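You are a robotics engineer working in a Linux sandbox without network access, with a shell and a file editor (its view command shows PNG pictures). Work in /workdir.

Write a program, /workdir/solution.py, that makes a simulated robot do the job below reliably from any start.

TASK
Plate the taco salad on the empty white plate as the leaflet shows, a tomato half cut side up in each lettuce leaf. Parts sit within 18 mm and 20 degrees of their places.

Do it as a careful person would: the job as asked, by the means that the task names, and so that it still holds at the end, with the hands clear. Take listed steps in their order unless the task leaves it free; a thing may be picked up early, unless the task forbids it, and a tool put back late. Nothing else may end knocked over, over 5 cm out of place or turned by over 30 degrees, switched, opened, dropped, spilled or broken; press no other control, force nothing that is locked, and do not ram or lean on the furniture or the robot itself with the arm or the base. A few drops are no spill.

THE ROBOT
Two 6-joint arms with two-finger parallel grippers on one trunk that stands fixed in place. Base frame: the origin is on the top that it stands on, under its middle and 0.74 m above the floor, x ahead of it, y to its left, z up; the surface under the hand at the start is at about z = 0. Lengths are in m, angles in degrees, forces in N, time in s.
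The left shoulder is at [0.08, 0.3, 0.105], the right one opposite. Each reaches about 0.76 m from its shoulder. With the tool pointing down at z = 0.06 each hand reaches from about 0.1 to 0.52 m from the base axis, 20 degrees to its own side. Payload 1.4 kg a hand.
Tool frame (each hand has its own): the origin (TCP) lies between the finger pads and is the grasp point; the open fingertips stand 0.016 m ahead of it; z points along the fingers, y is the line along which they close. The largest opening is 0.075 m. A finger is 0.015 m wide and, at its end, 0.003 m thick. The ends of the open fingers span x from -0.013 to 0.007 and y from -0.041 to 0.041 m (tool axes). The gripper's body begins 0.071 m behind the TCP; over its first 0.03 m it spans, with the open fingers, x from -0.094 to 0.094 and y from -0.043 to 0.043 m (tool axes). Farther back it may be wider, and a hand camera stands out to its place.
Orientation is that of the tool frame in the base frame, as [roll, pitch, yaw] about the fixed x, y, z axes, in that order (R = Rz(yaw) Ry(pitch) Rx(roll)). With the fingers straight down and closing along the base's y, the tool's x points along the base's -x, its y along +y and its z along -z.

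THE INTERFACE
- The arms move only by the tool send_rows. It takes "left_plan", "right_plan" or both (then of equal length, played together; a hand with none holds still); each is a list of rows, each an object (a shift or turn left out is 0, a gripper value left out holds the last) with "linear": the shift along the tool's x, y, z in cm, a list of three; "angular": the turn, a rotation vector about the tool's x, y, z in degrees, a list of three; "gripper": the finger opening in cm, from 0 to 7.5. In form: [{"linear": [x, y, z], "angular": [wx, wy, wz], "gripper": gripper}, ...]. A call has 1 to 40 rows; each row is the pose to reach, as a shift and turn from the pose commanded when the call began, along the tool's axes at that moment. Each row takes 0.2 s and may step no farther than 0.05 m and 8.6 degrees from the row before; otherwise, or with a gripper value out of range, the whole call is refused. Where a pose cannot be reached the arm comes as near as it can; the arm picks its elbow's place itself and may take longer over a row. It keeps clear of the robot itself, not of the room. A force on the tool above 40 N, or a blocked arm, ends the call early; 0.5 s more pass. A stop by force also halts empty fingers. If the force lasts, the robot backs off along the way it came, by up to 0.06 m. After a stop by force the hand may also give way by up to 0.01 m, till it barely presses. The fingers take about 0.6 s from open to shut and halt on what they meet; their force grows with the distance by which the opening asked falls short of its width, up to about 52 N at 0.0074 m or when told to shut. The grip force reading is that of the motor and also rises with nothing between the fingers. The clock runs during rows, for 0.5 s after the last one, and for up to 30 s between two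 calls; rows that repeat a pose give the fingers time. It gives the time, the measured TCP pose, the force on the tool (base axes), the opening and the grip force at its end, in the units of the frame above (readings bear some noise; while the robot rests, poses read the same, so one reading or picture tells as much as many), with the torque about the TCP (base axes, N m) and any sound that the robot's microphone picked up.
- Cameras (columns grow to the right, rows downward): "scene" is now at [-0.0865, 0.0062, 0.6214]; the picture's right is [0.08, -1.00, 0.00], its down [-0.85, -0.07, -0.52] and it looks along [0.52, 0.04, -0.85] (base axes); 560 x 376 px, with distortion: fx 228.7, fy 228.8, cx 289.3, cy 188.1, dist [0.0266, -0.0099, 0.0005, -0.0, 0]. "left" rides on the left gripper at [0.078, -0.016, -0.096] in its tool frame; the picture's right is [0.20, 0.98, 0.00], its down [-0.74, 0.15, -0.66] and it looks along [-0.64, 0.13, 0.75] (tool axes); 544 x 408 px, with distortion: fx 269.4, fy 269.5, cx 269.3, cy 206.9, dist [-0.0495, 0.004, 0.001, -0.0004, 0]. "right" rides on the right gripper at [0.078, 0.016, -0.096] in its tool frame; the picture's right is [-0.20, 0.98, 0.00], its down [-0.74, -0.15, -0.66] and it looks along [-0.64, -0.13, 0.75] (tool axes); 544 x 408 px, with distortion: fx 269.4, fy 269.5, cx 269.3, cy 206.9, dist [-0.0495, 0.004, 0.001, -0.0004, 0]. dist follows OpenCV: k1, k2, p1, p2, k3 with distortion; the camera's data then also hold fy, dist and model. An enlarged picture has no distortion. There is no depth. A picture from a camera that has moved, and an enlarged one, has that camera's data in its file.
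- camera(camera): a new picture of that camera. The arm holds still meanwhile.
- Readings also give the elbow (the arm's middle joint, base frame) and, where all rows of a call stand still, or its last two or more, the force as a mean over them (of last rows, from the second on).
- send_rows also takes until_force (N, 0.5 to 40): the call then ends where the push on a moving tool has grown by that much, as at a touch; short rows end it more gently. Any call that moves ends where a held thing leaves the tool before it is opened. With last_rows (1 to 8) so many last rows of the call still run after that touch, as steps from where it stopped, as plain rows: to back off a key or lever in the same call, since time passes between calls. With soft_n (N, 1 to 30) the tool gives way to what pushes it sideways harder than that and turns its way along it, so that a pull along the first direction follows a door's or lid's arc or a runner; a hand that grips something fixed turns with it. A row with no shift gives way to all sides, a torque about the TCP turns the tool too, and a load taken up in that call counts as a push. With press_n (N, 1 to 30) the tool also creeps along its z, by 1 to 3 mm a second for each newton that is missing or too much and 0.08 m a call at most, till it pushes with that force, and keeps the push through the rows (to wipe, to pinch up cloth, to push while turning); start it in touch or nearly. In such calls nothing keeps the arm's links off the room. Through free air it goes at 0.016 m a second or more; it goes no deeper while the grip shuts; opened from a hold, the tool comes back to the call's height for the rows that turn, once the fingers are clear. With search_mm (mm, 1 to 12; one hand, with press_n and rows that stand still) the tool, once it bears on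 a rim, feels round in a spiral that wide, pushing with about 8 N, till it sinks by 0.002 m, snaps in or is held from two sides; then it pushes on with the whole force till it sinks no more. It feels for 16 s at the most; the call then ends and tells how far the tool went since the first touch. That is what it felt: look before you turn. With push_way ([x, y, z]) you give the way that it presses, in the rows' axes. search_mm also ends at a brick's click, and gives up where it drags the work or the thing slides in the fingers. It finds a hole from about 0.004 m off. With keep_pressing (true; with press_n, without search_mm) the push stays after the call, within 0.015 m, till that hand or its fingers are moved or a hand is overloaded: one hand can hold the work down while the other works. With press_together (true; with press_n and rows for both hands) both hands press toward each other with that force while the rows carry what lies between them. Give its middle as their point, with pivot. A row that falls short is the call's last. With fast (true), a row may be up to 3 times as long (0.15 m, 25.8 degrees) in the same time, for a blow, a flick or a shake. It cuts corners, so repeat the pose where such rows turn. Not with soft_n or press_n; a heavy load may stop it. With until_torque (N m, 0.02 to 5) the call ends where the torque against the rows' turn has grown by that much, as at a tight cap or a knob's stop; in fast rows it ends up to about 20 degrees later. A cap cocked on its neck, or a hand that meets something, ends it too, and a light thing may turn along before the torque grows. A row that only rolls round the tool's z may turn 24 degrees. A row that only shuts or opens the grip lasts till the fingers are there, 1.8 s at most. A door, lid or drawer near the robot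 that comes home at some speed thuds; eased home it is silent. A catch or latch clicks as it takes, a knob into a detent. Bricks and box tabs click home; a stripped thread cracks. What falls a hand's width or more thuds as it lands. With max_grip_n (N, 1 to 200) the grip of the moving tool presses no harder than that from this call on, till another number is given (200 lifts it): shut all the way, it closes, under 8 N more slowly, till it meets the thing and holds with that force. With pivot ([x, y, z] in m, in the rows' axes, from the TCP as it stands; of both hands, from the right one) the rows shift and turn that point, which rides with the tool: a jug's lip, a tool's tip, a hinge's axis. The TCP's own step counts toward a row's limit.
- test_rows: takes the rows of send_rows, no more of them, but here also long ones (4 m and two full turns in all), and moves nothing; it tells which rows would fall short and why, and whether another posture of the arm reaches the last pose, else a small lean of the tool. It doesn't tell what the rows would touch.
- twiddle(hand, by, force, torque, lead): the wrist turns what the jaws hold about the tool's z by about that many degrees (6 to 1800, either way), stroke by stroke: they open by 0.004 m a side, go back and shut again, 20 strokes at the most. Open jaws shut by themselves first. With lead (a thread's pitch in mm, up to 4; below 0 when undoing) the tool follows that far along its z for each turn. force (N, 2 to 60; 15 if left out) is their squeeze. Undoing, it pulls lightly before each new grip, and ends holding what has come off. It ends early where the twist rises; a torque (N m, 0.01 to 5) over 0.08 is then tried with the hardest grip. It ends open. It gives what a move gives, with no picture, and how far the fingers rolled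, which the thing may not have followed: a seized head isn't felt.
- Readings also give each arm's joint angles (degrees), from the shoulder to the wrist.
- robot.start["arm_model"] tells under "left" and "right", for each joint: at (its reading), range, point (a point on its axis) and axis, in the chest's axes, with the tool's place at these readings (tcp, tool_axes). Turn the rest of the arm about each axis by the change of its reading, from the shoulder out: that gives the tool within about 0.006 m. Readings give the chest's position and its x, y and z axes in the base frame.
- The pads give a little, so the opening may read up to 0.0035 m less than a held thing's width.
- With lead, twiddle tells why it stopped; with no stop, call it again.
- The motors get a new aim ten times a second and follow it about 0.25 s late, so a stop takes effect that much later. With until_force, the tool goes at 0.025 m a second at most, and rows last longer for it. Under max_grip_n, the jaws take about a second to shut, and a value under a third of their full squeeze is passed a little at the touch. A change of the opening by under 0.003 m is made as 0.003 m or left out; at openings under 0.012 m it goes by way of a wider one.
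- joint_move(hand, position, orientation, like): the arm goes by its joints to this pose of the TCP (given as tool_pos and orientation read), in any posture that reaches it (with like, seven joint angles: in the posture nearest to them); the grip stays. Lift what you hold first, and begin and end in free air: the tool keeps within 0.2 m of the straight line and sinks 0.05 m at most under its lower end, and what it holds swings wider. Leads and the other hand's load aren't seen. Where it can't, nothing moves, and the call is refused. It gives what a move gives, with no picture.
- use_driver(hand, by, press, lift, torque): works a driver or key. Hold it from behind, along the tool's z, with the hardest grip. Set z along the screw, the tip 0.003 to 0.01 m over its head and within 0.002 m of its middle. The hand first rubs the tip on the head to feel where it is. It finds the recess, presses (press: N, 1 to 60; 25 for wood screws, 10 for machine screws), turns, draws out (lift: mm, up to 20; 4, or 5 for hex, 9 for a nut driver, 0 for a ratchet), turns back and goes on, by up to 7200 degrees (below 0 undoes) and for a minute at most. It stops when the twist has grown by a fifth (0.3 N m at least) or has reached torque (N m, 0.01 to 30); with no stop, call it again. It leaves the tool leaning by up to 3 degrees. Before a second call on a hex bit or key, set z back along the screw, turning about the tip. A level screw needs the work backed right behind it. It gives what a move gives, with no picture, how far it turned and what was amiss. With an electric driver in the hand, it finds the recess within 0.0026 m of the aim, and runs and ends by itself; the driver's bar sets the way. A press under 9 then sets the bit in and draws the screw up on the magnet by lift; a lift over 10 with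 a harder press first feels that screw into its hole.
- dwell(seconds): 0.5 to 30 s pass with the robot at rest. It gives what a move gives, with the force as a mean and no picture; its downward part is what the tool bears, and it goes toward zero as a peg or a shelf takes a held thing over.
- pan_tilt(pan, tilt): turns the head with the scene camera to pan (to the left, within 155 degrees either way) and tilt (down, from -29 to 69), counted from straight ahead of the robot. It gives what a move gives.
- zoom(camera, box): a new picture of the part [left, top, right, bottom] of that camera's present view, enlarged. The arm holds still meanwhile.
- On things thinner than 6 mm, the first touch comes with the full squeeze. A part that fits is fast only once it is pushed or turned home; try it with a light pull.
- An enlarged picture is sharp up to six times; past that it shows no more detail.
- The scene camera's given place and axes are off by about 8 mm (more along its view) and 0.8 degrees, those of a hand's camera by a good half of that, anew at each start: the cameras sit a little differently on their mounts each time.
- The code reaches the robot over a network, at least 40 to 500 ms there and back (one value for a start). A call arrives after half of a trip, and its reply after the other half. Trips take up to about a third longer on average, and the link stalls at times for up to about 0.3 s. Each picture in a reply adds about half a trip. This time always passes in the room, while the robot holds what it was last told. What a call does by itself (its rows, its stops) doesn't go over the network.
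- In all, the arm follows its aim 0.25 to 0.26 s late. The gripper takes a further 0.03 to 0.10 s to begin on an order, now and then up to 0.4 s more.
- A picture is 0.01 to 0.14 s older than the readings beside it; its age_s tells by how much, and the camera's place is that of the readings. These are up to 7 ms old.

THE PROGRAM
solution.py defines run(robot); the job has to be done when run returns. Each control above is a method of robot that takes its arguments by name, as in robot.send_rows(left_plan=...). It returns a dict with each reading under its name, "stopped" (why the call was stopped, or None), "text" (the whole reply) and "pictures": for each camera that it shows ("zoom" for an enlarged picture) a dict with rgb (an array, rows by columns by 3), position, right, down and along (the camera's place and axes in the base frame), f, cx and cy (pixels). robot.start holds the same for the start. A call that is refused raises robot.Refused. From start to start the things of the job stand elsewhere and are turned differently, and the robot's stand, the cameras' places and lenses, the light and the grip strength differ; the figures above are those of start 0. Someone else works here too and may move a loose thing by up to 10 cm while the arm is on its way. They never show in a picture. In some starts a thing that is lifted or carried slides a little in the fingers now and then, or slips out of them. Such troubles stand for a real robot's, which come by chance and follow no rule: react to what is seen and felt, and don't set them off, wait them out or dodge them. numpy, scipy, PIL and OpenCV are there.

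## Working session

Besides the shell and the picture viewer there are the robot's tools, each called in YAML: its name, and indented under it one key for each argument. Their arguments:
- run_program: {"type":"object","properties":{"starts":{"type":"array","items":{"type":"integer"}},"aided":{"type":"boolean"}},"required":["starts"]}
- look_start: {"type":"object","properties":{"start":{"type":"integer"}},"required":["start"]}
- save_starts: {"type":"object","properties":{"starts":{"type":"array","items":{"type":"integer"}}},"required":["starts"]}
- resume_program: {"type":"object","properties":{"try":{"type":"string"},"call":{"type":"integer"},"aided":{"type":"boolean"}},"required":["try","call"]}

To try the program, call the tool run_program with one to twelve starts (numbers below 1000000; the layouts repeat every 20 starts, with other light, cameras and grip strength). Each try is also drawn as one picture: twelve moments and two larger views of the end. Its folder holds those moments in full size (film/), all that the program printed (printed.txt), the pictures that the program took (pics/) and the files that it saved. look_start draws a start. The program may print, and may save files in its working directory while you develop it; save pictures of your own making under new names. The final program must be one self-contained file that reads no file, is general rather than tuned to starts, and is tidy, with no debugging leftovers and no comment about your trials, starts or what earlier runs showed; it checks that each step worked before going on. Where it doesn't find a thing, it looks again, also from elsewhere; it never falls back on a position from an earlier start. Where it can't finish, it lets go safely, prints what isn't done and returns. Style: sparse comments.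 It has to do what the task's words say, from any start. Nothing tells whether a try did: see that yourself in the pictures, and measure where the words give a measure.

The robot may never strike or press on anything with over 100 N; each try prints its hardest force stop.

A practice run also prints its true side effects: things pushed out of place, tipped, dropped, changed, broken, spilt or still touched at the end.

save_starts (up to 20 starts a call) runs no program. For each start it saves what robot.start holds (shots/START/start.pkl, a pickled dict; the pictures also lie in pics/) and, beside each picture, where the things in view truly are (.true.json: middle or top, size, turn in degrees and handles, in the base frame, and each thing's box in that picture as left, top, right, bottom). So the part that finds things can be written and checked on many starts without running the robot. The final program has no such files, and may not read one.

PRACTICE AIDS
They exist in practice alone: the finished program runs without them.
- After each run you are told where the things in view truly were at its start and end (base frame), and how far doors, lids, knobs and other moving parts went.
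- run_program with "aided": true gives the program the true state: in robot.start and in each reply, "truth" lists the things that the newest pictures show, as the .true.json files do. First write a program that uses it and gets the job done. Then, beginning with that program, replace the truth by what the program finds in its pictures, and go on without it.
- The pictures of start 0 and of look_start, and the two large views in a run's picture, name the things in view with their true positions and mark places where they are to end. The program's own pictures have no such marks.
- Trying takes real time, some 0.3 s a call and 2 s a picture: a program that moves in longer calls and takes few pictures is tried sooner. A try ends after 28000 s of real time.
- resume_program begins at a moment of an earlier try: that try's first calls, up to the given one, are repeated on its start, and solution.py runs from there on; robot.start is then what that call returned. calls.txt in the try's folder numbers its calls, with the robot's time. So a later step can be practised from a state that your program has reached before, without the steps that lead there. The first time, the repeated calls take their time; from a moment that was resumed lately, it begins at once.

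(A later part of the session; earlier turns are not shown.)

```bash
cd /workdir; cp dev/final_082.py solution.py; cat src/a_base.py src/b_arm.py
```

```text
"""Plates the taco salad as the leaflet shows."""
import contextlib

import cv2
import numpy as np
from scipy.optimize import least_squares
from scipy.spatial.transform import Rotation

DEG = np.pi / 180
UP = np.array([0.0, 0.0, 1.0])
DOWN = np.diag([-1.0, 1.0, -1.0])


# ---------------------------------------------------------------- geometry

def rot(vector):
    vector = np.asarray(vector, float)
    if vector.ndim == 1:
        return cv2.Rodrigues(vector)[0]
    return Rotation.from_rotvec(vector).as_matrix()


def rotvec(matrix):
    return Rotation.from_matrix(matrix).as_rotvec()


def rot_z(angle):
    return rot(np.multiply.outer(angle, UP))


def pose(R=None, p=(0.0, 0.0, 0.0)):
    R, p = np.eye(3) if R is None else R, np.asarray(p, float)
    T = np.zeros(np.broadcast_shapes(R.shape[:-2], p.shape[:-1]) + (4, 4))
    T[..., :3, :3], T[..., :3, 3], T[..., 3, 3] = R, p, 1.0
    return T


def inv(T):
    return np.linalg.inv(T)


def apply(T, points):
    moved = points @ T[..., :3, :3].swapaxes(-1, -2)
    return moved + (T[:3, 3] if T.ndim == 2 else T[..., None, :3, 3])


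def shifted(T, by):
    return pose(p=by) @ T


def nudged(T, x):
    """T shifted by x[:3] and turned about its own origin by x[3:6], both in base axes."""
    return pose(rot(x[..., 3:6]) @ T[:3, :3], T[:3, 3] + x[..., :3])


def wrap(angle, period=2 * np.pi):
    return (angle + period / 2) % period - period / 2


def heading(angle):
    return np.stack([np.cos(angle), np.sin(angle), np.zeros_like(angle)], -1)


def swing(axis):
    """The shortest turn that takes the vertical to this axis."""
    across = np.cross(UP, axis)
    size = np.linalg.norm(across, axis=-1, keepdims=True)
    return across / np.maximum(size, 1e-9) * np.arctan2(size, axis[..., 2:])


def tilt_of(T):
    return np.arccos(np.clip(T[..., 2, 2], -1, 1))


def yaw_of(T):
    R = rot(-swing(T[:3, 2])) @ T[:3, :3]
    return np.arctan2(R[1, 0], R[0, 0])


def levelled(T):
    return pose(rot_z(yaw_of(T)), T[:3, 3])


def turn_from(T, poses):
    return 0.0 if T is None else np.linalg.norm(rotvec(poses[..., :3, :3] @ T[:3, :3].T), axis=-1)


def gap(a, b):
    """The distance between two poses, seen from above."""
    return np.linalg.norm(a[:2, 3] - b[:2, 3])


def ring(a, z, b=None, count=48):
    t = np.linspace(0, 2 * np.pi, count, endpoint=False)
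    return np.stack([a * np.cos(t), (a if b is None else b) * np.sin(t), np.full(count, z)], 1)


class View:
    """A picture with its camera's lens and pose."""
    height_doubt = 0  #D

    def __init__(self, picture, white=None):
        self.rgb, self.white = picture['rgb'], white
        self.size = np.array(self.rgb.shape[1::-1])
        self.focal = np.array([picture['f'], picture.get('fy', picture['f'])])
        self.centre = np.array([picture['cx'], picture['cy']])
        self.dist = np.array(picture.get('dist', np.zeros(5)), float)
        axes = np.array([picture['right'], picture['down'], picture['along']]).T
        self.given = self.T = pose(rot(rotvec(axes)), picture['position'])
        self.blocked, self.height_doubt = np.zeros(self.rgb.shape[:2], bool), 0.0

    def flat(self, points, T=None):
        """Base-frame points on the camera's image plane at unit depth."""
        T = self.T if T is None else T
        local = (points - T[:3, 3]) @ T[:3, :3]
        return local[..., :2] / np.maximum(local[..., 2:], 0.01)

    def project(self, points, T=None):
        xy = self.flat(points, T)
        x, y = xy[..., 0], xy[..., 1]
        r2 = np.minimum(x * x + y * y, 2.5)
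        k1, k2, p1, p2, k3 = self.dist
        radial = 1 + r2 * (k1 + r2 * (k2 + r2 * k3))
        bent = np.stack([x * radial + 2 * p1 * x * y + p2 * (r2 + 2 * x * x),
                         y * radial + 2 * p2 * x * y + p1 * (r2 + 2 * y * y)], -1)
        return bent * self.focal + self.centre

    def unbend(self, pixels):
        xy = (np.asarray(pixels, float).reshape(-1, 1, 2) - self.centre) / self.focal
        return cv2.undistortPoints(xy, np.eye(3), self.dist)[:, 0]

    def rays(self, pixels):
        xy = self.unbend(pixels)
        return np.c_[xy, np.ones(len(xy))] @ self.T[:3, :3].T

    def on_level(self, pixels, z):
        rays = self.rays(pixels)
        return self.T[:3, 3] + rays * (z - self.T[2, 3]) / np.minimum(rays[:, 2:], -0.02)

    def lift(self, points, rise):
        """The shift that raises these points by so much along their lines of sight."""
        sight = self.T[:3, 3] - points
        return sight * rise / sight[..., 2:]

    def box(self, points):
        pixels = self.project(points)
        low = np.clip(pixels.min(0), 0, self.size - 40)
        return [int(edge) for edge in (*low, *np.clip(pixels.max(0), low + 40, self.size))]

    def cover(self, points):
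        """The pixels that the convex hull of these points covers."""
        mask = np.zeros(self.rgb.shape[:2], np.uint8)
        pixels = np.clip(self.project(points), -8000, 8000).round().astype(np.int32)
        return cv2.fillConvexPoly(mask, cv2.convexHull(pixels), 1).astype(bool)


# -------------------------------------------------------------- kinematics

class Chain:
    """Forward and closed-form inverse kinematics of one arm."""

    USED = [0, 1, 3, 4, 5, 6]
    SQUARE = np.array([0, 0, 90, 90, 90, 0]) * DEG

    def __init__(self, start, side):
        model = start['arm_model'][side]
        chest = pose(np.array(start['chest axes']).T, start['chest position'])
        self.at = np.radians(model['at'])[self.USED]
        self.limits = np.radians(model['range'])[self.USED]
        self.points = apply(chest, np.array(model['point'])[self.USED])
        axes = np.array(model['axis'])[self.USED] @ chest[:3, :3].T
        self.axes = axes / np.linalg.norm(axes, axis=1, keepdims=True)
        self.tool = chest @ pose(rot(rotvec(np.array(model['tool_axes']).T)), model['tcp'])

        links = self.links(self.SQUARE)
        points = np.array([apply(T, p) for T, p in zip(links, self.points)])
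        axes = np.array([T[:3, :3] @ a for T, a in zip(links, self.axes)])
        self.signs = np.sign(axes.sum(1))
        self.base = points[0] * [1, 1, 0]
        wrist = np.array([points[5, 0], points[5, 1], points[4, 2]])
        self.wrist = apply(inv(links[-1] @ self.tool), wrist)
        plane = [complex(p[0] - self.base[0], p[2]) for p in (*points[1:4], wrist)]
        self.shoulder, (self.upper, self.fore, self.last) = plane[0], np.diff(plane)

    def links(self, q):
        T, result = np.eye(4), []
        for R, p in zip(rot(self.axes * (q - self.at)[:, None]), self.points):
            T = T @ pose(R, p - R @ p)
            result.append(T)
        return result

    def forward(self, q):
        return self.links(q)[-1] @ self.tool

    def azimuth(self, T):
        w = T[..., :3, :3] @ self.wrist + T[..., :3, 3] - self.base
        return np.arctan2(w[..., 1], w[..., 0])

    def inverse(self, T):
        w = T[..., :3, :3] @ self.wrist + T[..., :3, 3] - self.base
        azimuth = np.arctan2(w[..., 1], w[..., 0])
        R = rot_z(-azimuth) @ T[..., :3, :3] @ DOWN
        pitch = np.arctan2(R[..., 0, 2], R[..., 2, 2])
        sway = -np.arcsin(np.clip(R[..., 1, 2], -1, 1))
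        roll = np.arctan2(R[..., 1, 0], R[..., 1, 1])
        span = np.hypot(w[..., 0], w[..., 1]) + 1j * w[..., 2] - self.last * np.exp(-1j * pitch) - self.shoulder
        a, b = abs(self.upper), abs(self.fore)
        bend = np.arccos(np.clip((abs(span) ** 2 - a * a - b * b) / (2 * a * b), -1, 1))
        lift = np.angle(self.upper * (a + b * np.exp(-1j * bend)) / span)
        elbow = bend - np.angle(self.upper / self.fore)
        turns = np.stack([azimuth, lift, elbow, pitch - lift - elbow, sway, roll], -1)
        return self.SQUARE + self.signs * turns

    def margin(self, q):
        return np.minimum(q - self.limits[:, 0], self.limits[:, 1] - q).min(-1)


# -------------------------------------------------------------------- arms

TOUCH = 0.45


class Trouble(Exception):
    pass


class OutOfReach(Trouble):
    pass


def finger_points(opening, side):
    """The corners of a finger's sections, from its tip to its root."""
    z = np.r_[0.016, 0.006, np.arange(-0.004, -0.045, -0.005), -0.052, -0.06]
    back = np.interp(z, (-0.06, -0.036, -0.004, 0.016), (-0.052, -0.039, -0.02, -0.008))
    front = np.interp(z, (-0.06, -0.047, -0.004, 0.016), (0.014, 0.011, 0.007, 0.006))
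    thick = np.interp(z, (-0.06, -0.016, 0.016), (0.023, 0.007, 0.003))
    corners = (back, 0 * z), (back, thick), ((back + front) / 2, thick), (front, thick), (front, 0 * z)
    return np.vstack([np.c_[x, side * (opening / 2 + out), z] for x, out in corners])


RAIL = np.array([[x, y, -0.071] for x in np.linspace(-0.09, 0.016, 5) for y in (-0.06, 0, 0.06)])
BODY = np.vstack([RAIL] + [[[x, y, z] for y in (-0.032, 0, 0.032)]
                           for x, z in ((0.066, -0.08), (0.1, -0.1), (-0.125, -0.15), (-0.16, -0.15))])


def rows_for(poses, shift, turn):
    """How many rows of this length each step between these poses takes."""
    steps = inv(poses[:-1]) @ poses[1:]
    return np.maximum(np.linalg.norm(steps[:, :3, 3], axis=1) / shift, turn_from(np.eye(4), steps) / turn)


class Head:
    """The scene camera."""

    def __init__(self, robot):
        self.robot, self.seat, self.white, self.view = robot, np.eye(4), None, None

    def look(self):
        self.view = View(self.robot.camera(camera='scene')['pictures']['scene'], self.white)
        self.view.T = self.view.given @ self.seat
        return self.view

    def zoom(self, points):
        view = View(self.robot.zoom(camera='scene', box=self.view.box(points))['pictures']['zoom'], self.white)
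        view.T = self.view.given @ self.seat @ inv(self.view.given) @ view.given
        return view


class Arm:
    """One arm. Poses given to it and read from it are true ones, by its calibration."""

    def __init__(self, robot, side):
        self.robot, self.side = robot, side
        self.chain = Chain(robot.start, side)
        self.outward = np.sign(self.chain.base[1])
        self.offsets, self.errors = np.zeros(6), []
        self.take(robot.start)
        self.aim = self.read
        self.lens = View(robot.start['pictures'][side])
        self.mount = self.lens.T = inv(self.read) @ self.lens.given
        self.seat, self.white = np.eye(4), None
        self.reserve = 4 * DEG
        self.parked = False

    def take(self, reply):
        R = Rotation.from_euler('xyz', reply[self.side + '_orientation'], degrees=True).as_matrix()
        self.read = pose(R, reply[self.side + '_tool_pos'])
        self.width, self.squeeze = reply[self.side + '_gripper_width'], reply[self.side + '_grasp_force']
        self.reply = reply  #D

    def true_pose(self, read, offsets):
        q = self.chain.inverse(read)
        return self.chain.forward(q + offsets) @ inv(self.chain.forward(q)) @ read

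    def error_at(self, T):
        """What the calibration is off by here, going by the errors seen nearby."""
        return sum((np.multiply.outer(np.exp(-((T[..., :2, 3] - spot) ** 2).sum(-1) / 0.2 ** 2), error)
                    for spot, error in self.errors), np.zeros(3))

    def correct(self, error):
        """Notes that the hand is this far from where it was reckoned."""
        self.errors.append((self.true_pose(self.read, self.offsets)[:2, 3], error))

    def reckon(self, read):
        T = self.true_pose(read, self.offsets)
        return shifted(T, self.error_at(T))

    @property
    def tool(self):
        return self.reckon(self.read)

    def settle(self):
        """Waits till the arm has stopped swaying."""
        for _ in range(5):
            before = self.read
            self.take(self.robot.dwell(seconds=0.5))
            if np.linalg.norm((self.read - before)[:3, 3]) < 0.0015:
                return

    def look(self, points=None):
        """A view from the hand, enlarged on these points if any are given."""
        self.settle()
        if points is None:
            picture = self.robot.camera(camera=self.side)['pictures'][self.side]
        else:
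            box = self.lens.box(apply(inv(self.tool @ self.seat), points))
            picture = self.robot.zoom(camera=self.side, box=box)['pictures']['zoom']
        view = View(picture, self.white)
        view.T, view.height_doubt = self.tool @ self.seat @ inv(self.read) @ view.given, 0.005
        if self.white is not None:
            own = view.cover(apply(self.tool, RAIL))
            for side in (-1, 1):
                own |= view.cover(apply(self.tool, finger_points(self.width, side)))
            dark = (blurred(view.rgb, 0.8) / self.white).max(2) < 0.3
            view.blocked = grown(grown(own, view.focal[0] / 40) & dark, view.focal[0] / 130)
        return view

    def slack(self, T):
        """How far the wrist and the elbow, and how far all joints, stay from their limits. A straight arm sways."""
        q = self.chain.inverse(shifted(T, -self.error_at(T)))
        stretch = np.minimum(self.chain.limits[3, 1] - np.maximum(q[..., 3], q[..., 3] - self.offsets[3] - DEG),
                             (q[..., 2] - 20 * DEG) / 3) - self.reserve
        rest = np.minimum(self.chain.margin(q), self.chain.margin(q - self.offsets)) - 3 * DEG
        return stretch, np.minimum(stretch, rest)

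    def leaned(self, T):
        """The poses T, leaned outward just as far as the wrist needs to reach them."""
        result = T.reshape(-1, 4, 4).copy()
        for _ in range(110):
            short = self.slack(result)[0] < 0
            if not short.any():
                break
            axis = heading(self.chain.azimuth(result[short]) - np.pi / 2)
            result[short, :3, :3] = rot(axis * DEG / 2) @ result[short, :3, :3]
        return result.reshape(T.shape)

    def between(self, A, B):
        """Close-set poses from A to B, along a line that keeps off the arm's foot."""
        t = np.linspace(0, 1, 60)
        ends = []
        for T in (A, B):
            x, y, z = T[:3, 3] - self.chain.base
            local = pose(rot_z(-np.arctan2(y, x)) @ T[:3, :3] @ DOWN)
            ends.append(np.r_[np.arctan2(y, x), np.hypot(x, y), z, yaw_of(local), swing(local[:3, 2])])
        (a0, r0), (a1, r1) = ends[0][:2], ends[1][:2]
        mix = ends[0] + np.outer(t, ends[1] - ends[0])
        sweep = np.clip(abs(a1 - a0), 1e-4, 3.0)
        radius = r0 * r1 * np.sin(sweep) / (r0 * np.sin(t * sweep) + r1 * np.sin((1 - t) * sweep))
        radius = np.maximum(radius, min(r0, r1, 0.26))
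        R = rot_z(mix[:, 0]) @ rot(mix[:, 4:]) @ rot_z(mix[:, 3]) @ DOWN
        return pose(R, self.chain.base + heading(mix[:, 0]) * radius[:, None] + np.outer(mix[:, 2], UP))

    def rows(self, poses):
        steps = inv(self.aim) @ np.array(poses)
        turns = rotvec(steps[:, :3, :3])
        for before, turn in zip(turns, turns[1:]):
            if np.linalg.norm(turn - before) > np.pi:
                turn *= 1 - 2 * np.pi / np.linalg.norm(turn)
        return [{'linear': (T[:3, 3] * 100).tolist(), 'angular': np.degrees(turn).tolist()}
                for T, turn in zip(steps, turns)]

    def send(self, poses, grip=None, **options):
        """Plays these poses, given as the motors read them. Tells whether all were played."""
        for first in range(0, len(poses), 40):
            rows = self.rows(poses[first:first + 40])
            if grip is not None:
                rows = [dict(row, gripper=float(np.clip(grip * 100, 0, 7.5))) for row in rows]
            reply = self.robot.send_rows(**{self.side + '_plan': rows}, **options)
            self.take(reply)
            if reply['stopped'] or 'out of reach' in reply['text']:
                log('  SHORT', [line for line in reply['text'].split('\n') if 'out of reach' in line])  #D
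                self.aim = self.read
                return False
            self.aim = poses[first + len(rows) - 1]
        return True

    def trace(self, goals):
        """Close-set poses through these goals, and the joints' readings at them."""
        starts = (self.reckon(self.aim), *goals)
        path = self.leaned(np.concatenate([self.between(A, B) for A, B in zip(starts, goals)]))
        error = self.error_at(shifted(path, -self.error_at(path)))
        return path, self.chain.inverse(shifted(path, -error)) - self.offsets

    def reaches(self, *goals):
        """Whether the arm gets through these poses without meeting the robot."""
        q = self.trace(goals)[1]
        rows = self.rows([self.chain.forward(row) for row in q[np.linspace(0, len(q) - 1, 36).astype(int)]])
        return 'fall short' not in self.robot.test_rows(**{self.side + '_plan': rows})['text']

    def move(self, *goals, speed=0.2, grip=None):
        """Goes through these poses with a soft start and stop. Tells whether it got there."""
        path, q = self.trace(goals)
        elbow = np.abs(np.diff(q[:, 2])) / np.sin(q[1:, 2].clip(0.3, np.pi / 2)) / (0.8 * speed)
        along = np.r_[0, np.cumsum(np.maximum(rows_for(path, 0.2 * speed, 7.5 * DEG), elbow) + 1e-9)]
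        self.parked = False
        for count in range(int(along[-1]) + 3, 2 * int(along[-1]) + 20):
            pace = np.minimum(1, np.minimum(0.4 * (np.arange(count) + 1), 0.25 * (count - np.arange(count))))
            marks = np.cumsum(pace) / pace.sum() * along[-1]
            joints = np.stack([np.interp(marks, along, joint) for joint in q.T], 1)
            poses = np.array([self.aim] + [self.chain.forward(row) for row in joints])
            if rows_for(poses, 0.049, 8.4 * DEG).max() < 1:
                break
        return self.send(poses[1:], grip)

    def approach(self, goal, back):
        """Comes slowly onto the goal, taking out the error that shows shortly before it. It presses on nothing."""
        near = shifted(goal, back)
        if not self.move(near, speed=0.1):
            return False
        self.settle()
        miss = self.tool[:3, 3] - near[:3, 3]
        log('  miss', miss * 1e3, np.degrees(rotvec(self.tool[:3, :3] @ near[:3, :3].T)), level=2)  #D
        if turn_from(near, self.tool) > 8 * DEG:
            self.reserve += 2 * DEG
            return False
        if np.linalg.norm(miss) > 0.018 or not self.move(shifted(goal, -miss), speed=0.04):
            return False
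        rest = self.tool[:3, 3] - goal[:3, 3]
        log('  at', rest * 1e3, self.reply[self.side + '_contact_force'], self.reply['stopped'], level=2)  #D
        if np.hypot(*rest[:2]) > 0.007 or rest[2] > 0.012:
            log('  blocked', rest * 1e3)  #D
            self.move(shifted(self.tool, 0.001 * UP - miss), speed=0.04)
            return False
        if np.abs(rest).max() > 0.0025:
            self.move(shifted(goal, -miss - np.clip(rest, -0.004, 0.004)), speed=0.04)
            log('  miss', miss * 1e3, rest * 1e3, 'then', (self.tool[:3, 3] - goal[:3, 3]) * 1e3)  #D
        high = self.tool[2, 3] - goal[2, 3]
        if high > 0.0035:
            self.move(shifted(goal, [-miss[0], -miss[1], high + 0.001]), speed=0.04)
            log('  relieved', round(high * 1e3, 1), (self.tool[:3, 3] - goal[:3, 3]) * 1e3)  #D
        return True

    def grip(self, opening, **options):
        self.send([self.aim], opening, **options)

    def pinch(self, width):
        """Closes on soft food by the gripper's least step, begun just off it: a step from a touch would crush it."""
        clear = width + 0.0012
        for steps in (2, 1, 1, 1, 1, 1):
            self.grip(clear + 0.003 * steps)
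            for _ in range(steps + 1):
                if self.squeeze < TOUCH:
                    self.grip(self.width - 0.0024)
            if self.squeeze > 1.25:
                return
            log('  touch', self.width * 1e3, self.squeeze)  #D
            clear = self.width + 0.001 + 0.0006 * self.squeeze

    def release(self):
        self.grip(np.clip(self.width + 0.009, 0.016, 0.075))
        self.send([self.aim], max_grip_n=200)

    def folded(self, azimuth, radius=0.17):
        """A pose over the table with the hand turned sideways, so that it stands out least."""
        return pose(rot_z(azimuth - self.outward * np.pi / 2) @ DOWN,
                    self.chain.base + radius * heading(azimuth) + 0.15 * UP)
```

```bash
cd /workdir; cat src/c_vision.py src/d_calib.py
```

```text
# ------------------------------------------------------------------ shapes

def lime_skin(along, arc):
    x, turn = (v.ravel() for v in np.meshgrid(along, arc))
    radius = 0.0245 * np.sqrt(1 - (x / 0.029) ** 2)
    normals = np.stack([x * 0.64, radius * np.cos(turn), radius * np.sin(turn)], 1)
    return np.stack([x, normals[:, 1] - 0.012, normals[:, 2] - 0.012], 1), normals / 0.024


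def lime_flesh():
    side = np.array([[x, -0.012, z] for x in np.linspace(-0.016, 0.016, 5) for z in (-0.009, -0.002, 0.004)])
    ends = np.array([[x, y, z] for x in (-0.021, 0.021) for y, z in ((-0.009, -0.009), (-0.009, 0), (0, -0.009))])
    normals = [[0, -1, 0]] * len(side) + [[0, 0, -1]] * len(side) + (np.sign(ends) * [1, 0, 0]).tolist()
    return np.vstack([side, side[:, [0, 2, 1]], ends]), np.array(normals)


def patch(z, *radii):
    points = np.vstack([ring(radius, z, count=12) for radius in radii])
    return points, np.tile(UP, (len(points), 1))


def tomato_red():
    face, up = patch(0.008, 0.0135)
    skin = np.vstack([ring(np.cos(t), -np.sin(t), count=8) for t in (0.3, 0.7, 1.1)])
    return np.vstack([face, 0.008 * UP + 0.0135 * skin]), np.vstack([up, skin])


RIM = ring(0.0548 + 0.0042 * np.cos(np.arange(80) * np.pi / 5), 0.0265, count=80)
POT = np.vstack([ring(0.0225, 0.015, count=24), ring(0.0215, -0.015, count=24)])
POT_LIPS = ring(0.0221, 0.015, count=32), ring(0.0194, 0.0148, count=32)
SHAPES = {
    'bowl': np.vstack([RIM, ring(0.047, 0.0), ring(0.032, -0.027)]),
    'leaf': np.vstack([ring(0.0424, 0.0103, 0.0231, 40), ring(0.037, -0.002, 0.0205, 24),
                       ring(0.022, -0.0105, 0.012, 12)]),
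    'tomato': np.vstack([ring(0.0153, 0.008, count=32),
                         *(ring(0.0146 * np.cos(t), 0.008 - 0.0164 * np.sin(t), count=20)
                           for t in (0.3, 0.6, 0.9, 1.2, 1.5))]),
    'sour cream': POT,
    'salsa': POT,
    'lime': np.vstack([lime_skin(np.linspace(-0.021, 0.021, 11), np.linspace(0, np.pi / 2, 8))[0],
                       [[-0.021, -0.012, -0.012], [0.021, -0.012, -0.012]]]),
}
OUTLINES = {'leaf': 'leafy', 'lime': 'leafy', 'tomato': 'ripe'}
BLEED = 0.00035
LIPS = {'salsa': ('dark', 'ripe'), 'sour cream': ('blue', 'blue')}
MARKS = {
    'leaf': [('leafy', patch(0.002, 0.006, 0.015))],
    'lime': [('skin', lime_skin(np.linspace(-0.017, 0.017, 5), np.linspace(0.2, 1.37, 5))), ('flesh', lime_flesh())],
    'tomato': [('core', patch(0.008, 0.0015)), ('red', tomato_red())],
    'salsa': [('black', patch(0.015, 0.0212)), ('ripe', patch(0.012, 0.006, 0.014))],
    'sour cream': [('blue', patch(0.015, 0.0212)), ('white', patch(0.012, 0.006, 0.014))],
}
LIMITS = {'bowl': 0.48, 'leaf': 0.28, 'lime': 0.2, 'tomato': 0.4, 'salsa': 0.36, 'sour cream': 0.28}


# ------------------------------------------------------------------ vision

WAYS = ring(1, 0, count=28)[:, :2].astype(np.float32)
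RANDOM = np.random.default_rng(0)


def grown(mask, by):
    size = 2 * max(int(round(by)), 0) + 1
    return cv2.dilate(mask.astype(np.uint8), cv2.getStructuringElement(cv2.MORPH_ELLIPSE, (size, size))) > 0


def shrunk(mask, by):
    return ~grown(~mask, by)


def filled(mask):
    mask = mask.astype(np.uint8)
    contours = cv2.findContours(mask, cv2.RETR_EXTERNAL, cv2.CHAIN_APPROX_SIMPLE)[0]
    return cv2.drawContours(mask, contours, -1, 1, -1) > 0


def blobs(mask, least=1):
    count, labels, stats, _ = cv2.connectedComponentsWithStats(mask.astype(np.uint8))
    return [labels == i for i in range(1, count) if stats[i, cv2.CC_STAT_AREA] >= least]


def touching(mask, seeds):
    labels = cv2.connectedComponents(mask.astype(np.uint8))[1]
    return np.isin(labels, labels[seeds & mask])


def depth_inside(mask):
    return cv2.distanceTransform(mask.astype(np.uint8), cv2.DIST_L2, cv2.DIST_MASK_PRECISE)


def blurred(field, sigma):
    return cv2.GaussianBlur(field.astype(np.float32), (0, 0), max(sigma, 0.5))


def sample(field, pixels):
    flat = pixels.reshape(-1, pixels.shape[-2], 2).astype(np.float32)
    return cv2.remap(field, flat, None, cv2.INTER_LINEAR, borderValue=np.nan).reshape(pixels.shape[:-1])


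def colours(view, scale):
    """Masks of the colours that tell the things apart; scale is in pixels a metre."""
    balanced = blurred(view.rgb, 0.0003 * scale) / view.white.astype(np.float32)
    hue, sat, value = cv2.split(cv2.cvtColor(balanced, cv2.COLOR_RGB2HSV))
    hue = np.where(hue > 320, hue - 360, hue)
    green = (hue > np.where(sat > 0.55, 47, 57)) & (hue < 150) & (value > 0.1) & ~view.blocked
    green &= sat > np.interp(value, (0.1, 0.2, 0.3, 0.6), (0.75, 0.45, 0.38, 0.17))
    lit = (value > 0.2) & ~view.blocked
    browns = hue[lit & (sat > 0.4) & (hue < 50) & ~grown(lit & (sat > 0.55) & (hue < 24), 0.006 * scale)]
    # From close by, red is taken to reach nearly up to the browns round it: a cut face seen aslant looks orange.
    close = view.T[2, 3] < 0.35 and len(browns) > 500
    red = lit & (sat > 0.55) & (hue < (np.clip(np.percentile(browns, 1) - 6, 24, 28) if close else 24))
    pink = lit & (sat > 0.24) & (hue < 19)
    glare = (np.abs(hue) < 14) & (sat > 0.09) & (sat < 0.55) & (value > 0.9) & ~view.blocked
    ripe = filled(touching(red | pink | glare, red | glare & pink))
    pale = blurred(balanced[..., 2] / (balanced[..., 0] + 0.01), 0.0007 * scale)
    skin = green & (sat > 0.7) & (hue > 72)
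    return {
        'green': green,
        'leafy': filled(green | grown(touching(ripe, grown(green, 0.003 * scale)), 0.0015 * scale)),
        'skin': skin,
        'flesh': green & ~skin,
        'red': red | glare,
        'ripe': ripe,
        'scarlet': red & (hue > 10.5) & (sat > 0.7),
        'core': shrunk(ripe, 0.001 * scale) & (pale > np.percentile(pale[red] if red.any() else 1, 25) + 0.08),
        'blue': (hue > 190) & (hue < 250) & (sat > 0.25) & (value > 0.08),
        'dark': (balanced[..., 1] < 0.18) | ripe,
        'black': ~red & (value < 0.3),
        'meat': blurred(balanced[..., 1], 0.001 * scale) < 0.25,
        'white': (sat < 0.24) & (value > 0.3),
        'wood': (hue > 26) & (hue < 50) & (sat > 0.4),
    }


def search(cost, T, spread, rounds=18, count=160):
    """The cheapest pose near T, by drawing poses ever closer round the best ones."""
    mean, cover, spread = np.zeros(6), np.eye(6), np.array(spread)
    for _ in range(rounds):
        drawn = RANDOM.multivariate_normal(mean, cover, count, method='cholesky')
        best = drawn[np.argsort(cost(nudged(T, drawn * spread)))[:count // 8]]
        cover = 0.35 * cover + 0.65 * (best - mean).T @ (best - mean) / len(best) + 1e-8 * np.eye(6)
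        mean = best.mean(0)
    return nudged(T, mean * spread)


class Matcher:
    """Tells how badly poses of a part fit a view: 0 is a perfect fit, 1 is none."""

    def __init__(self, view, near):
        self.view, self.lenient = view, False
        self.scale = view.focal[0] / max((near - view.T[:3, 3]) @ view.T[:3, 2], 0.05)
        self.masks = colours(view, self.scale)
        red, green, blue = cv2.split(np.log(blurred(view.rgb, 0.0004 * self.scale) + 4))
        self.whole = {'tan': red - blue, 'light': red + green}
        self.hide([])

    def hide(self, parts):
        """Leaves out what these parts cover."""
        self.hidden, self.fields = self.view.blocked.copy(), {}
        for part in parts:
            self.hidden |= grown(self.view.cover(part.points), 0.001 * self.scale)

    def field(self, name):
        """The distance into a mask in metres; not a number where the view is blocked."""
        if name not in self.whole:
            mask = self.masks[name]
            signed = np.where(mask, depth_inside(mask) - 0.5, 0.5 - depth_inside(~mask)) / self.scale
            self.whole[name] = np.clip(signed, -1, 1)
        if name not in self.fields:
            self.fields[name] = np.where(self.hidden, np.nan, self.whole[name]).astype(np.float32)
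        return self.fields[name]

    def at(self, name, T, points):
        return sample(self.field(name), self.view.project(apply(T, points)))

    def eye(self, T):
        return (inv(T) @ self.view.T[:, 3])[:, :3]

    def mean(self, costs, weights=1.0):
        seen = np.isfinite(costs) * weights
        unseen = 0.3 + (0 if self.lenient else (weights - seen).sum(1))
        return ((np.nan_to_num(costs) * seen).sum(1) + 0.25 * unseen) / (seen.sum(1) + unseen)

    def in_sight(self, kind, T):
        """The share of the part that this view would show."""
        return np.isfinite(self.at('light', T, SHAPES[kind])).mean(-1)

    def verdict(self, kind, T):
        """The misfit of what can be seen, in units of the most that a true match has."""
        self.lenient = True
        misfit = self.misfit(kind, T[None])[0]
        self.lenient = False
        return misfit / LIMITS[kind]

    def misfit(self, kind, T):
        if kind == 'bowl':
            return self.bowl_misfit(T)
        off, weights = self.lip_offsets(kind, T) if kind in LIPS else self.outline_offsets(kind, T)
        total = self.mean(np.tanh(np.hypot(off, 0.0003) / 0.003) - 0.1, weights)
        for name, (points, normals) in MARKS[kind]:
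            rays = self.eye(T)[:, None] - points
            facing = np.clip(3 * (rays * normals).sum(2) / np.linalg.norm(rays, axis=2) - 0.3, 0, 1)
            total += 0.25 * self.mean(0.5 - 0.5 * np.tanh(self.at(name, T, points) / 0.0007 + 0.5), facing)
        return total

    def outline_offsets(self, kind, T):
        pixels = self.view.project(apply(T, SHAPES[kind])).astype(np.float32)
        corners = np.take_along_axis(pixels, (pixels @ WAYS.T).argmax(1)[..., None], 1)
        sides = np.roll(corners, 1, 1) - corners
        lengths = np.tile(np.linalg.norm(sides, axis=2), 3) + 1e-6
        outline = np.hstack([corners + share * sides for share in (0.1, 0.5, 0.9)])
        return sample(self.field(OUTLINES[kind]), outline) - BLEED, lengths / lengths.mean(1, keepdims=True)

    def lip_offsets(self, kind, T):
        """A pot's lip shows its outer edge on the far side and its inner edge on the near side."""
        outer, inner = (self.at(name, T, points) for name, points in zip(LIPS[kind], POT_LIPS))
        towards = self.eye(T)[:, :2] / np.linalg.norm(self.eye(T)[:, :2], axis=1, keepdims=True)
        return np.where(towards @ POT_LIPS[0][:, :2].T > 0.007, inner, outer), 1.0

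    def bowl_misfit(self, T):
        eye = self.eye(T)[:, None]

        def open_to_view(points):
            crossing = points + (eye - points) * (0.0265 - points[:, 2:]) / (eye[..., 2:] - points[:, 2:])
            return np.clip((0.052 - np.linalg.norm(crossing[..., :2], axis=2)) / 0.004, 0, 1)

        filling = np.vstack([ring(radius, 0.003, count=24) for radius in (0.024, 0.034, 0.041)])
        lettuce = filling[:48][filling[:48, 0] > 0.004] + 0.009 * UP
        meat = filling[filling[:, 0] < -0.008] + 0.002 * UP
        inside = lambda name, points: 0.5 + 0.5 * np.tanh(self.at(name, T, points) / 0.002)
        total = 0.3 * self.mean(np.abs(open_to_view(lettuce) - inside('green', lettuce)))
        total += 0.3 * self.mean(np.abs(open_to_view(meat) - inside('meat', meat)))
        total += 0.3 * self.mean(np.maximum(inside('meat', RIM), inside('green', RIM)))
        if self.lenient:
            total += 0.4 * np.maximum(self.mean(1 - inside('meat', meat), open_to_view(meat)) - 0.4, 0)
            shown = self.mean(open_to_view(filling) * np.maximum(inside('meat', filling), inside('green', filling)))
            self.shown = shown  #D
            total += 3 * np.maximum(0.2 - shown, 0)
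        pixels = self.view.project(apply(T, RIM))
        along = np.roll(pixels, -1, 1) - np.roll(pixels, 1, 1)
        across = along[..., ::-1] * [-1, 1] * self.scale / (np.linalg.norm(along, axis=2, keepdims=True) + 1e-9)
        beside = lambda name, by: sample(self.field(name), pixels + across * by)
        step = sum(beside('tan', -by) - beside('tan', by) for by in (0.0015, 0.004))
        ridge = 2 * beside('light', 0) - beside('light', 0.0025) - beside('light', -0.0025)
        rays = eye - RIM
        skyline = np.clip(2.5 - (rays[..., :2] * RIM[:, :2]).sum(2) / (0.011 * rays[..., 2]), 0, 1)
        total += 0.3 * self.mean(0.5 - 0.5 * np.tanh(step / 0.6), skyline)
        return total + 0.3 * self.mean(0.5 - 0.5 * np.tanh(ridge / 0.6))


# ------------------------------------------------ plate, leaflet, calibration

FLOOR, BOARD = 0.006, 0.007
PLATE_RIM = ring(0.146, 0.0225, count=144)
SHEET = np.array([[0.0, 0.21, 0.003], [0.0, -0.21, 0.003], [0.146, -0.21, 0.266], [0.146, 0.21, 0.266]])
FINGERTIPS = np.array([[0.004, -0.0397, 0.016], [0.004, 0.0397, 0.016]])


def best_on_grid(score, centre, steps, counts):
    axes = [c + s * np.arange(-n, n + 1) for c, s, n in zip(centre, steps, counts)]
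    grid = np.stack(np.meshgrid(*axes), -1).reshape(-1, len(axes))
    scores = np.concatenate([score(part) for part in np.array_split(grid, len(grid) // 4000 + 1)])
    return grid[scores.argmax()], scores.max()


def woodiness(view):
    """High on wood, low on china; not a number on food and on the robot's dark parts."""
    red, green, blue = cv2.split(cv2.GaussianBlur(view.rgb.astype(np.float32), (0, 0), 0.8))
    other = (np.maximum(red, blue) < 45) | (green > 1.1 * red) | (red > 2.2 * green)
    return np.where(grown(other, 2) | view.blocked, np.nan, (red - blue) / (red + blue + 10))


def rim_edges(view, T, plate, reach):
    """Points of the plate's rim, with where they show in the picture and the edge's normal there."""
    points = (PLATE_RIM + plate)[(PLATE_RIM + plate - T[:3, 3]) @ T[:3, 2] > 0.04]
    pixels = view.project(points, T)
    along = view.project(points + np.cross(UP, points - plate) * 0.01, T) - pixels
    normals = along[:, ::-1] * [-1, 1] / (np.linalg.norm(along, axis=1, keepdims=True) + 1e-9)
    steps = np.arange(-reach - 1.25, reach + 1.3, 0.25)
    profile = sample(woodiness(view), pixels[:, None] + steps[:, None] * normals[:, None])
    rise = np.nan_to_num(profile[:, 10:] - profile[:, :-10])
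    found = rise.max(1) > 0.12
    return points[found] - plate, (pixels + steps[rise.argmax(1) + 5, None] * normals)[found], normals[found]


def rim_misfit(view, T, plate, edges):
    points, pixels, normals = edges
    return ((view.project(points + plate, T) - pixels) * normals).sum(1)


def find_rim(view):
    """The plate's middle on the table and the edges of its rim. The camera may be nearer or farther than given."""
    field = woodiness(view)

    def score(spots):
        inner, outer = (sample(field, view.project(np.c_[spots, np.zeros(len(spots))][:, None]
                                                   + ring(r, 0.0225, count=36))) for r in (0.137, 0.156))
        return np.nan_to_num(np.clip(outer - inner, -0.2, 0.2)).mean(1)

    xy, strength = best_on_grid(score, (0.36, 0.0), (0.006, 0.006), (48, 64))
    if strength < 0.08:
        return None, None
    spot, eye = np.r_[xy, 0], view.T[:3, 3] - PLATE_RIM.mean(0)
    for reach in np.array([0.015, 0.007, 0.004]) * view.focal[0] / np.linalg.norm(spot - eye):
        edges = rim_edges(view, view.T, spot, reach)
        spot = least_squares(lambda p: np.r_[rim_misfit(view, view.T, p, edges), p[2] / 0.02], spot, loss='soft_l1').x
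    return (eye + (spot - eye) * eye[2] / (eye - spot)[2], edges) if len(edges[0]) > 50 else (None, None)


def find_leaflet(view, plate):
    """The pose of the middle of the leaflet's foot, with x away from the reader, or None."""
    blue = np.log(cv2.GaussianBlur(view.rgb[..., 2].astype(np.float32), (0, 0), 0.8) + 5)
    sides = np.roll(SHEET, -1, 0) - SHEET
    outline = (SHEET + np.linspace(0.05, 0.95, 12)[:, None, None] * sides).reshape(-1, 3)
    inward = np.tile(np.roll(sides / np.linalg.norm(sides, axis=1, keepdims=True), -1, 0), (12, 1))

    def contrast(rows, band):
        turn = rot_z(rows[:, 2])
        T = pose(turn, plate) @ pose(rot(np.outer(rows[:, 3], [0, 1, 0])), rows[:, :3] * [1, 1, 0])
        inner, outer = (sample(blue, view.project(apply(T, outline + side * band * inward))) for side in (1, -1))
        return np.nan_to_num(np.tanh((inner - outer) / 0.35)).mean(1)

    best, _ = best_on_grid(lambda rows: contrast(rows, 0.01),
                           (0.2, 0, 0, 0), (0.012, 0.015, 4 * DEG, 0), (11, 11, 18, 0))
    for step in (0.004, 0.002, 0.001):
        best, strength = best_on_grid(lambda rows: contrast(rows, 0.003 + step), best,
                                      step * np.array([1, 1, 4, 5]), (5, 4, 4, 3))
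    return pose(rot_z(best[2]), plate) @ pose(p=best[:3] * [1, 1, 0]) if strength > 0.45 else None


def table_direction(view, near):
    """The direction square to the table's long edges, close to this one."""
    wood = colours(view, 300)['wood']
    edge = view.on_level(np.argwhere(wood & ~shrunk(wood, 1))[:, ::-1], 0)
    angles = near + np.arange(-7, 7.1, 0.25) * DEG
    counts = np.array([[np.histogram(edge @ way, np.arange(-1 + phase, 1 + phase - 0.003, 0.006))[0]
                        for phase in (0, 0.002, 0.004)] for way in heading(angles)])
    return angles[(counts ** 3).sum((1, 2)).argmax()]


def fingertips(view, T):
    """Where the tips of the open fingers show against the plate, given the camera's pose in the tool frame."""
    grey = cv2.GaussianBlur(view.rgb.max(2).astype(np.float32), (0, 0), 0.7)
    tips = np.full((2, 2), np.nan)
    for tip, (u, v) in zip(tips, view.project(FINGERTIPS, T).astype(int)):
        window = grey[v - 35:v + 50, u - 35:u + 35]
        dark = window < (np.percentile(window, 3) + np.median(window)) / 2 - 0.1 * np.median(window)
        fingers = [blob for blob in blobs(dark, 60) if blob[-1].any() and not blob[0].any()]
        if fingers:
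            rows, columns = np.nonzero(max(fingers, key=np.sum))
            tip[:] = columns[rows <= rows.min() + 2].mean() + u - 35, rows.min() - 0.5 + v - 35
    return tips


def match_rim(view, plate, tcp, spread, reaches):
    """The plate's rim in a hand's picture, and the shift and turn of the hand that explain it."""
    def moved(x):
        return nudged(pose(p=tcp), x) @ pose(p=-tcp) @ view.T

    x, spread = np.zeros(6), np.repeat(spread, 3)
    for reach in reaches:
        edges = rim_edges(view, moved(x), plate, reach)
        x = least_squares(lambda x: np.r_[rim_misfit(view, moved(x), plate, edges) / 3, x / spread / 3], x,
                          loss='cauchy', f_scale=max(reach / 15, 0.25), x_scale=spread, ftol=1e-3).x
    return edges, least_squares(lambda x: np.r_[rim_misfit(view, moved(x), plate, edges) / 3, x / spread], x,
                                x_scale=spread, ftol=1e-3).x


def plate_colour(view, plate):
    inside = view.cover(ring(0.1, FLOOR) + plate)
    bright = view.rgb.max(2) > 0.7 * np.percentile(view.rgb.max(2)[inside], 80)
    return np.median(view.rgb[inside & bright], 0)


def calibrate(head, rounds):
    """Fits the joints' offsets and the cameras' seats to the plate's rim and the fingertips.

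    A round is an arm, its views of the plate with the poses read, and a view from the head."""
    data = []
    for arm, shots, overview in rounds:
        plate, rim = find_rim(overview)
        tips = np.nanmedian([fingertips(view, inv(read) @ view.given) for view, read in shots], 0)
        edges = [match_rim(view, plate, read[:3, 3], (0.02, 0.15), (45, 30, 20, 10, 5, 3))[0] for view, read in shots]
        data.append((plate, tips, rim, edges))
    per_arm = np.repeat([0.1, 0.035, 0.004, 0.007], [2, 6, 3, 3])
    spread = np.r_[0.005, 0.005, 0.012, [0.01] * 3, np.tile(per_arm, len(rounds))]

    def misfit(x):
        result = [x / spread]
        for (arm, shots, overview), (plate, tips, rim, edges), y in zip(rounds, data, x[6:].reshape(-1, 14)):
            plate, seat = plate + [y[0], y[1], 0], nudged(arm.mount, y[8:]) @ inv(arm.mount)
            T = head.view.given @ nudged(np.eye(4), x[:6]) @ inv(head.view.given) @ overview.given
            result.append(rim_misfit(overview, T, plate, rim) * 60 / overview.focal[0])
            for (view, read), seen in zip(shots, edges):
                T = arm.true_pose(read, y[2:8]) @ seat @ inv(read) @ view.given
                result.append(rim_misfit(view, T, plate, seen) * 0.1)
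            result.append(np.nan_to_num(view.project(FINGERTIPS, seat @ inv(read) @ view.given) - tips).ravel())
        return np.concatenate(result)

    fit = least_squares(misfit, np.zeros(len(spread)), x_scale=spread, loss='soft_l1', ftol=1e-4)
    head.seat = nudged(np.eye(4), fit.x[:6])
    for (arm, _, _), y in zip(rounds, fit.x[6:].reshape(-1, 14)):
        arm.offsets, arm.seat = y[2:8], nudged(arm.mount, y[8:]) @ inv(arm.mount)
    log('calibration', fit.x[:6] * 1e3, [(np.degrees(y[2:8]), y[8:11] * 1e3) for y in fit.x[6:].reshape(-1, 14)], fit.cost)  #D
```

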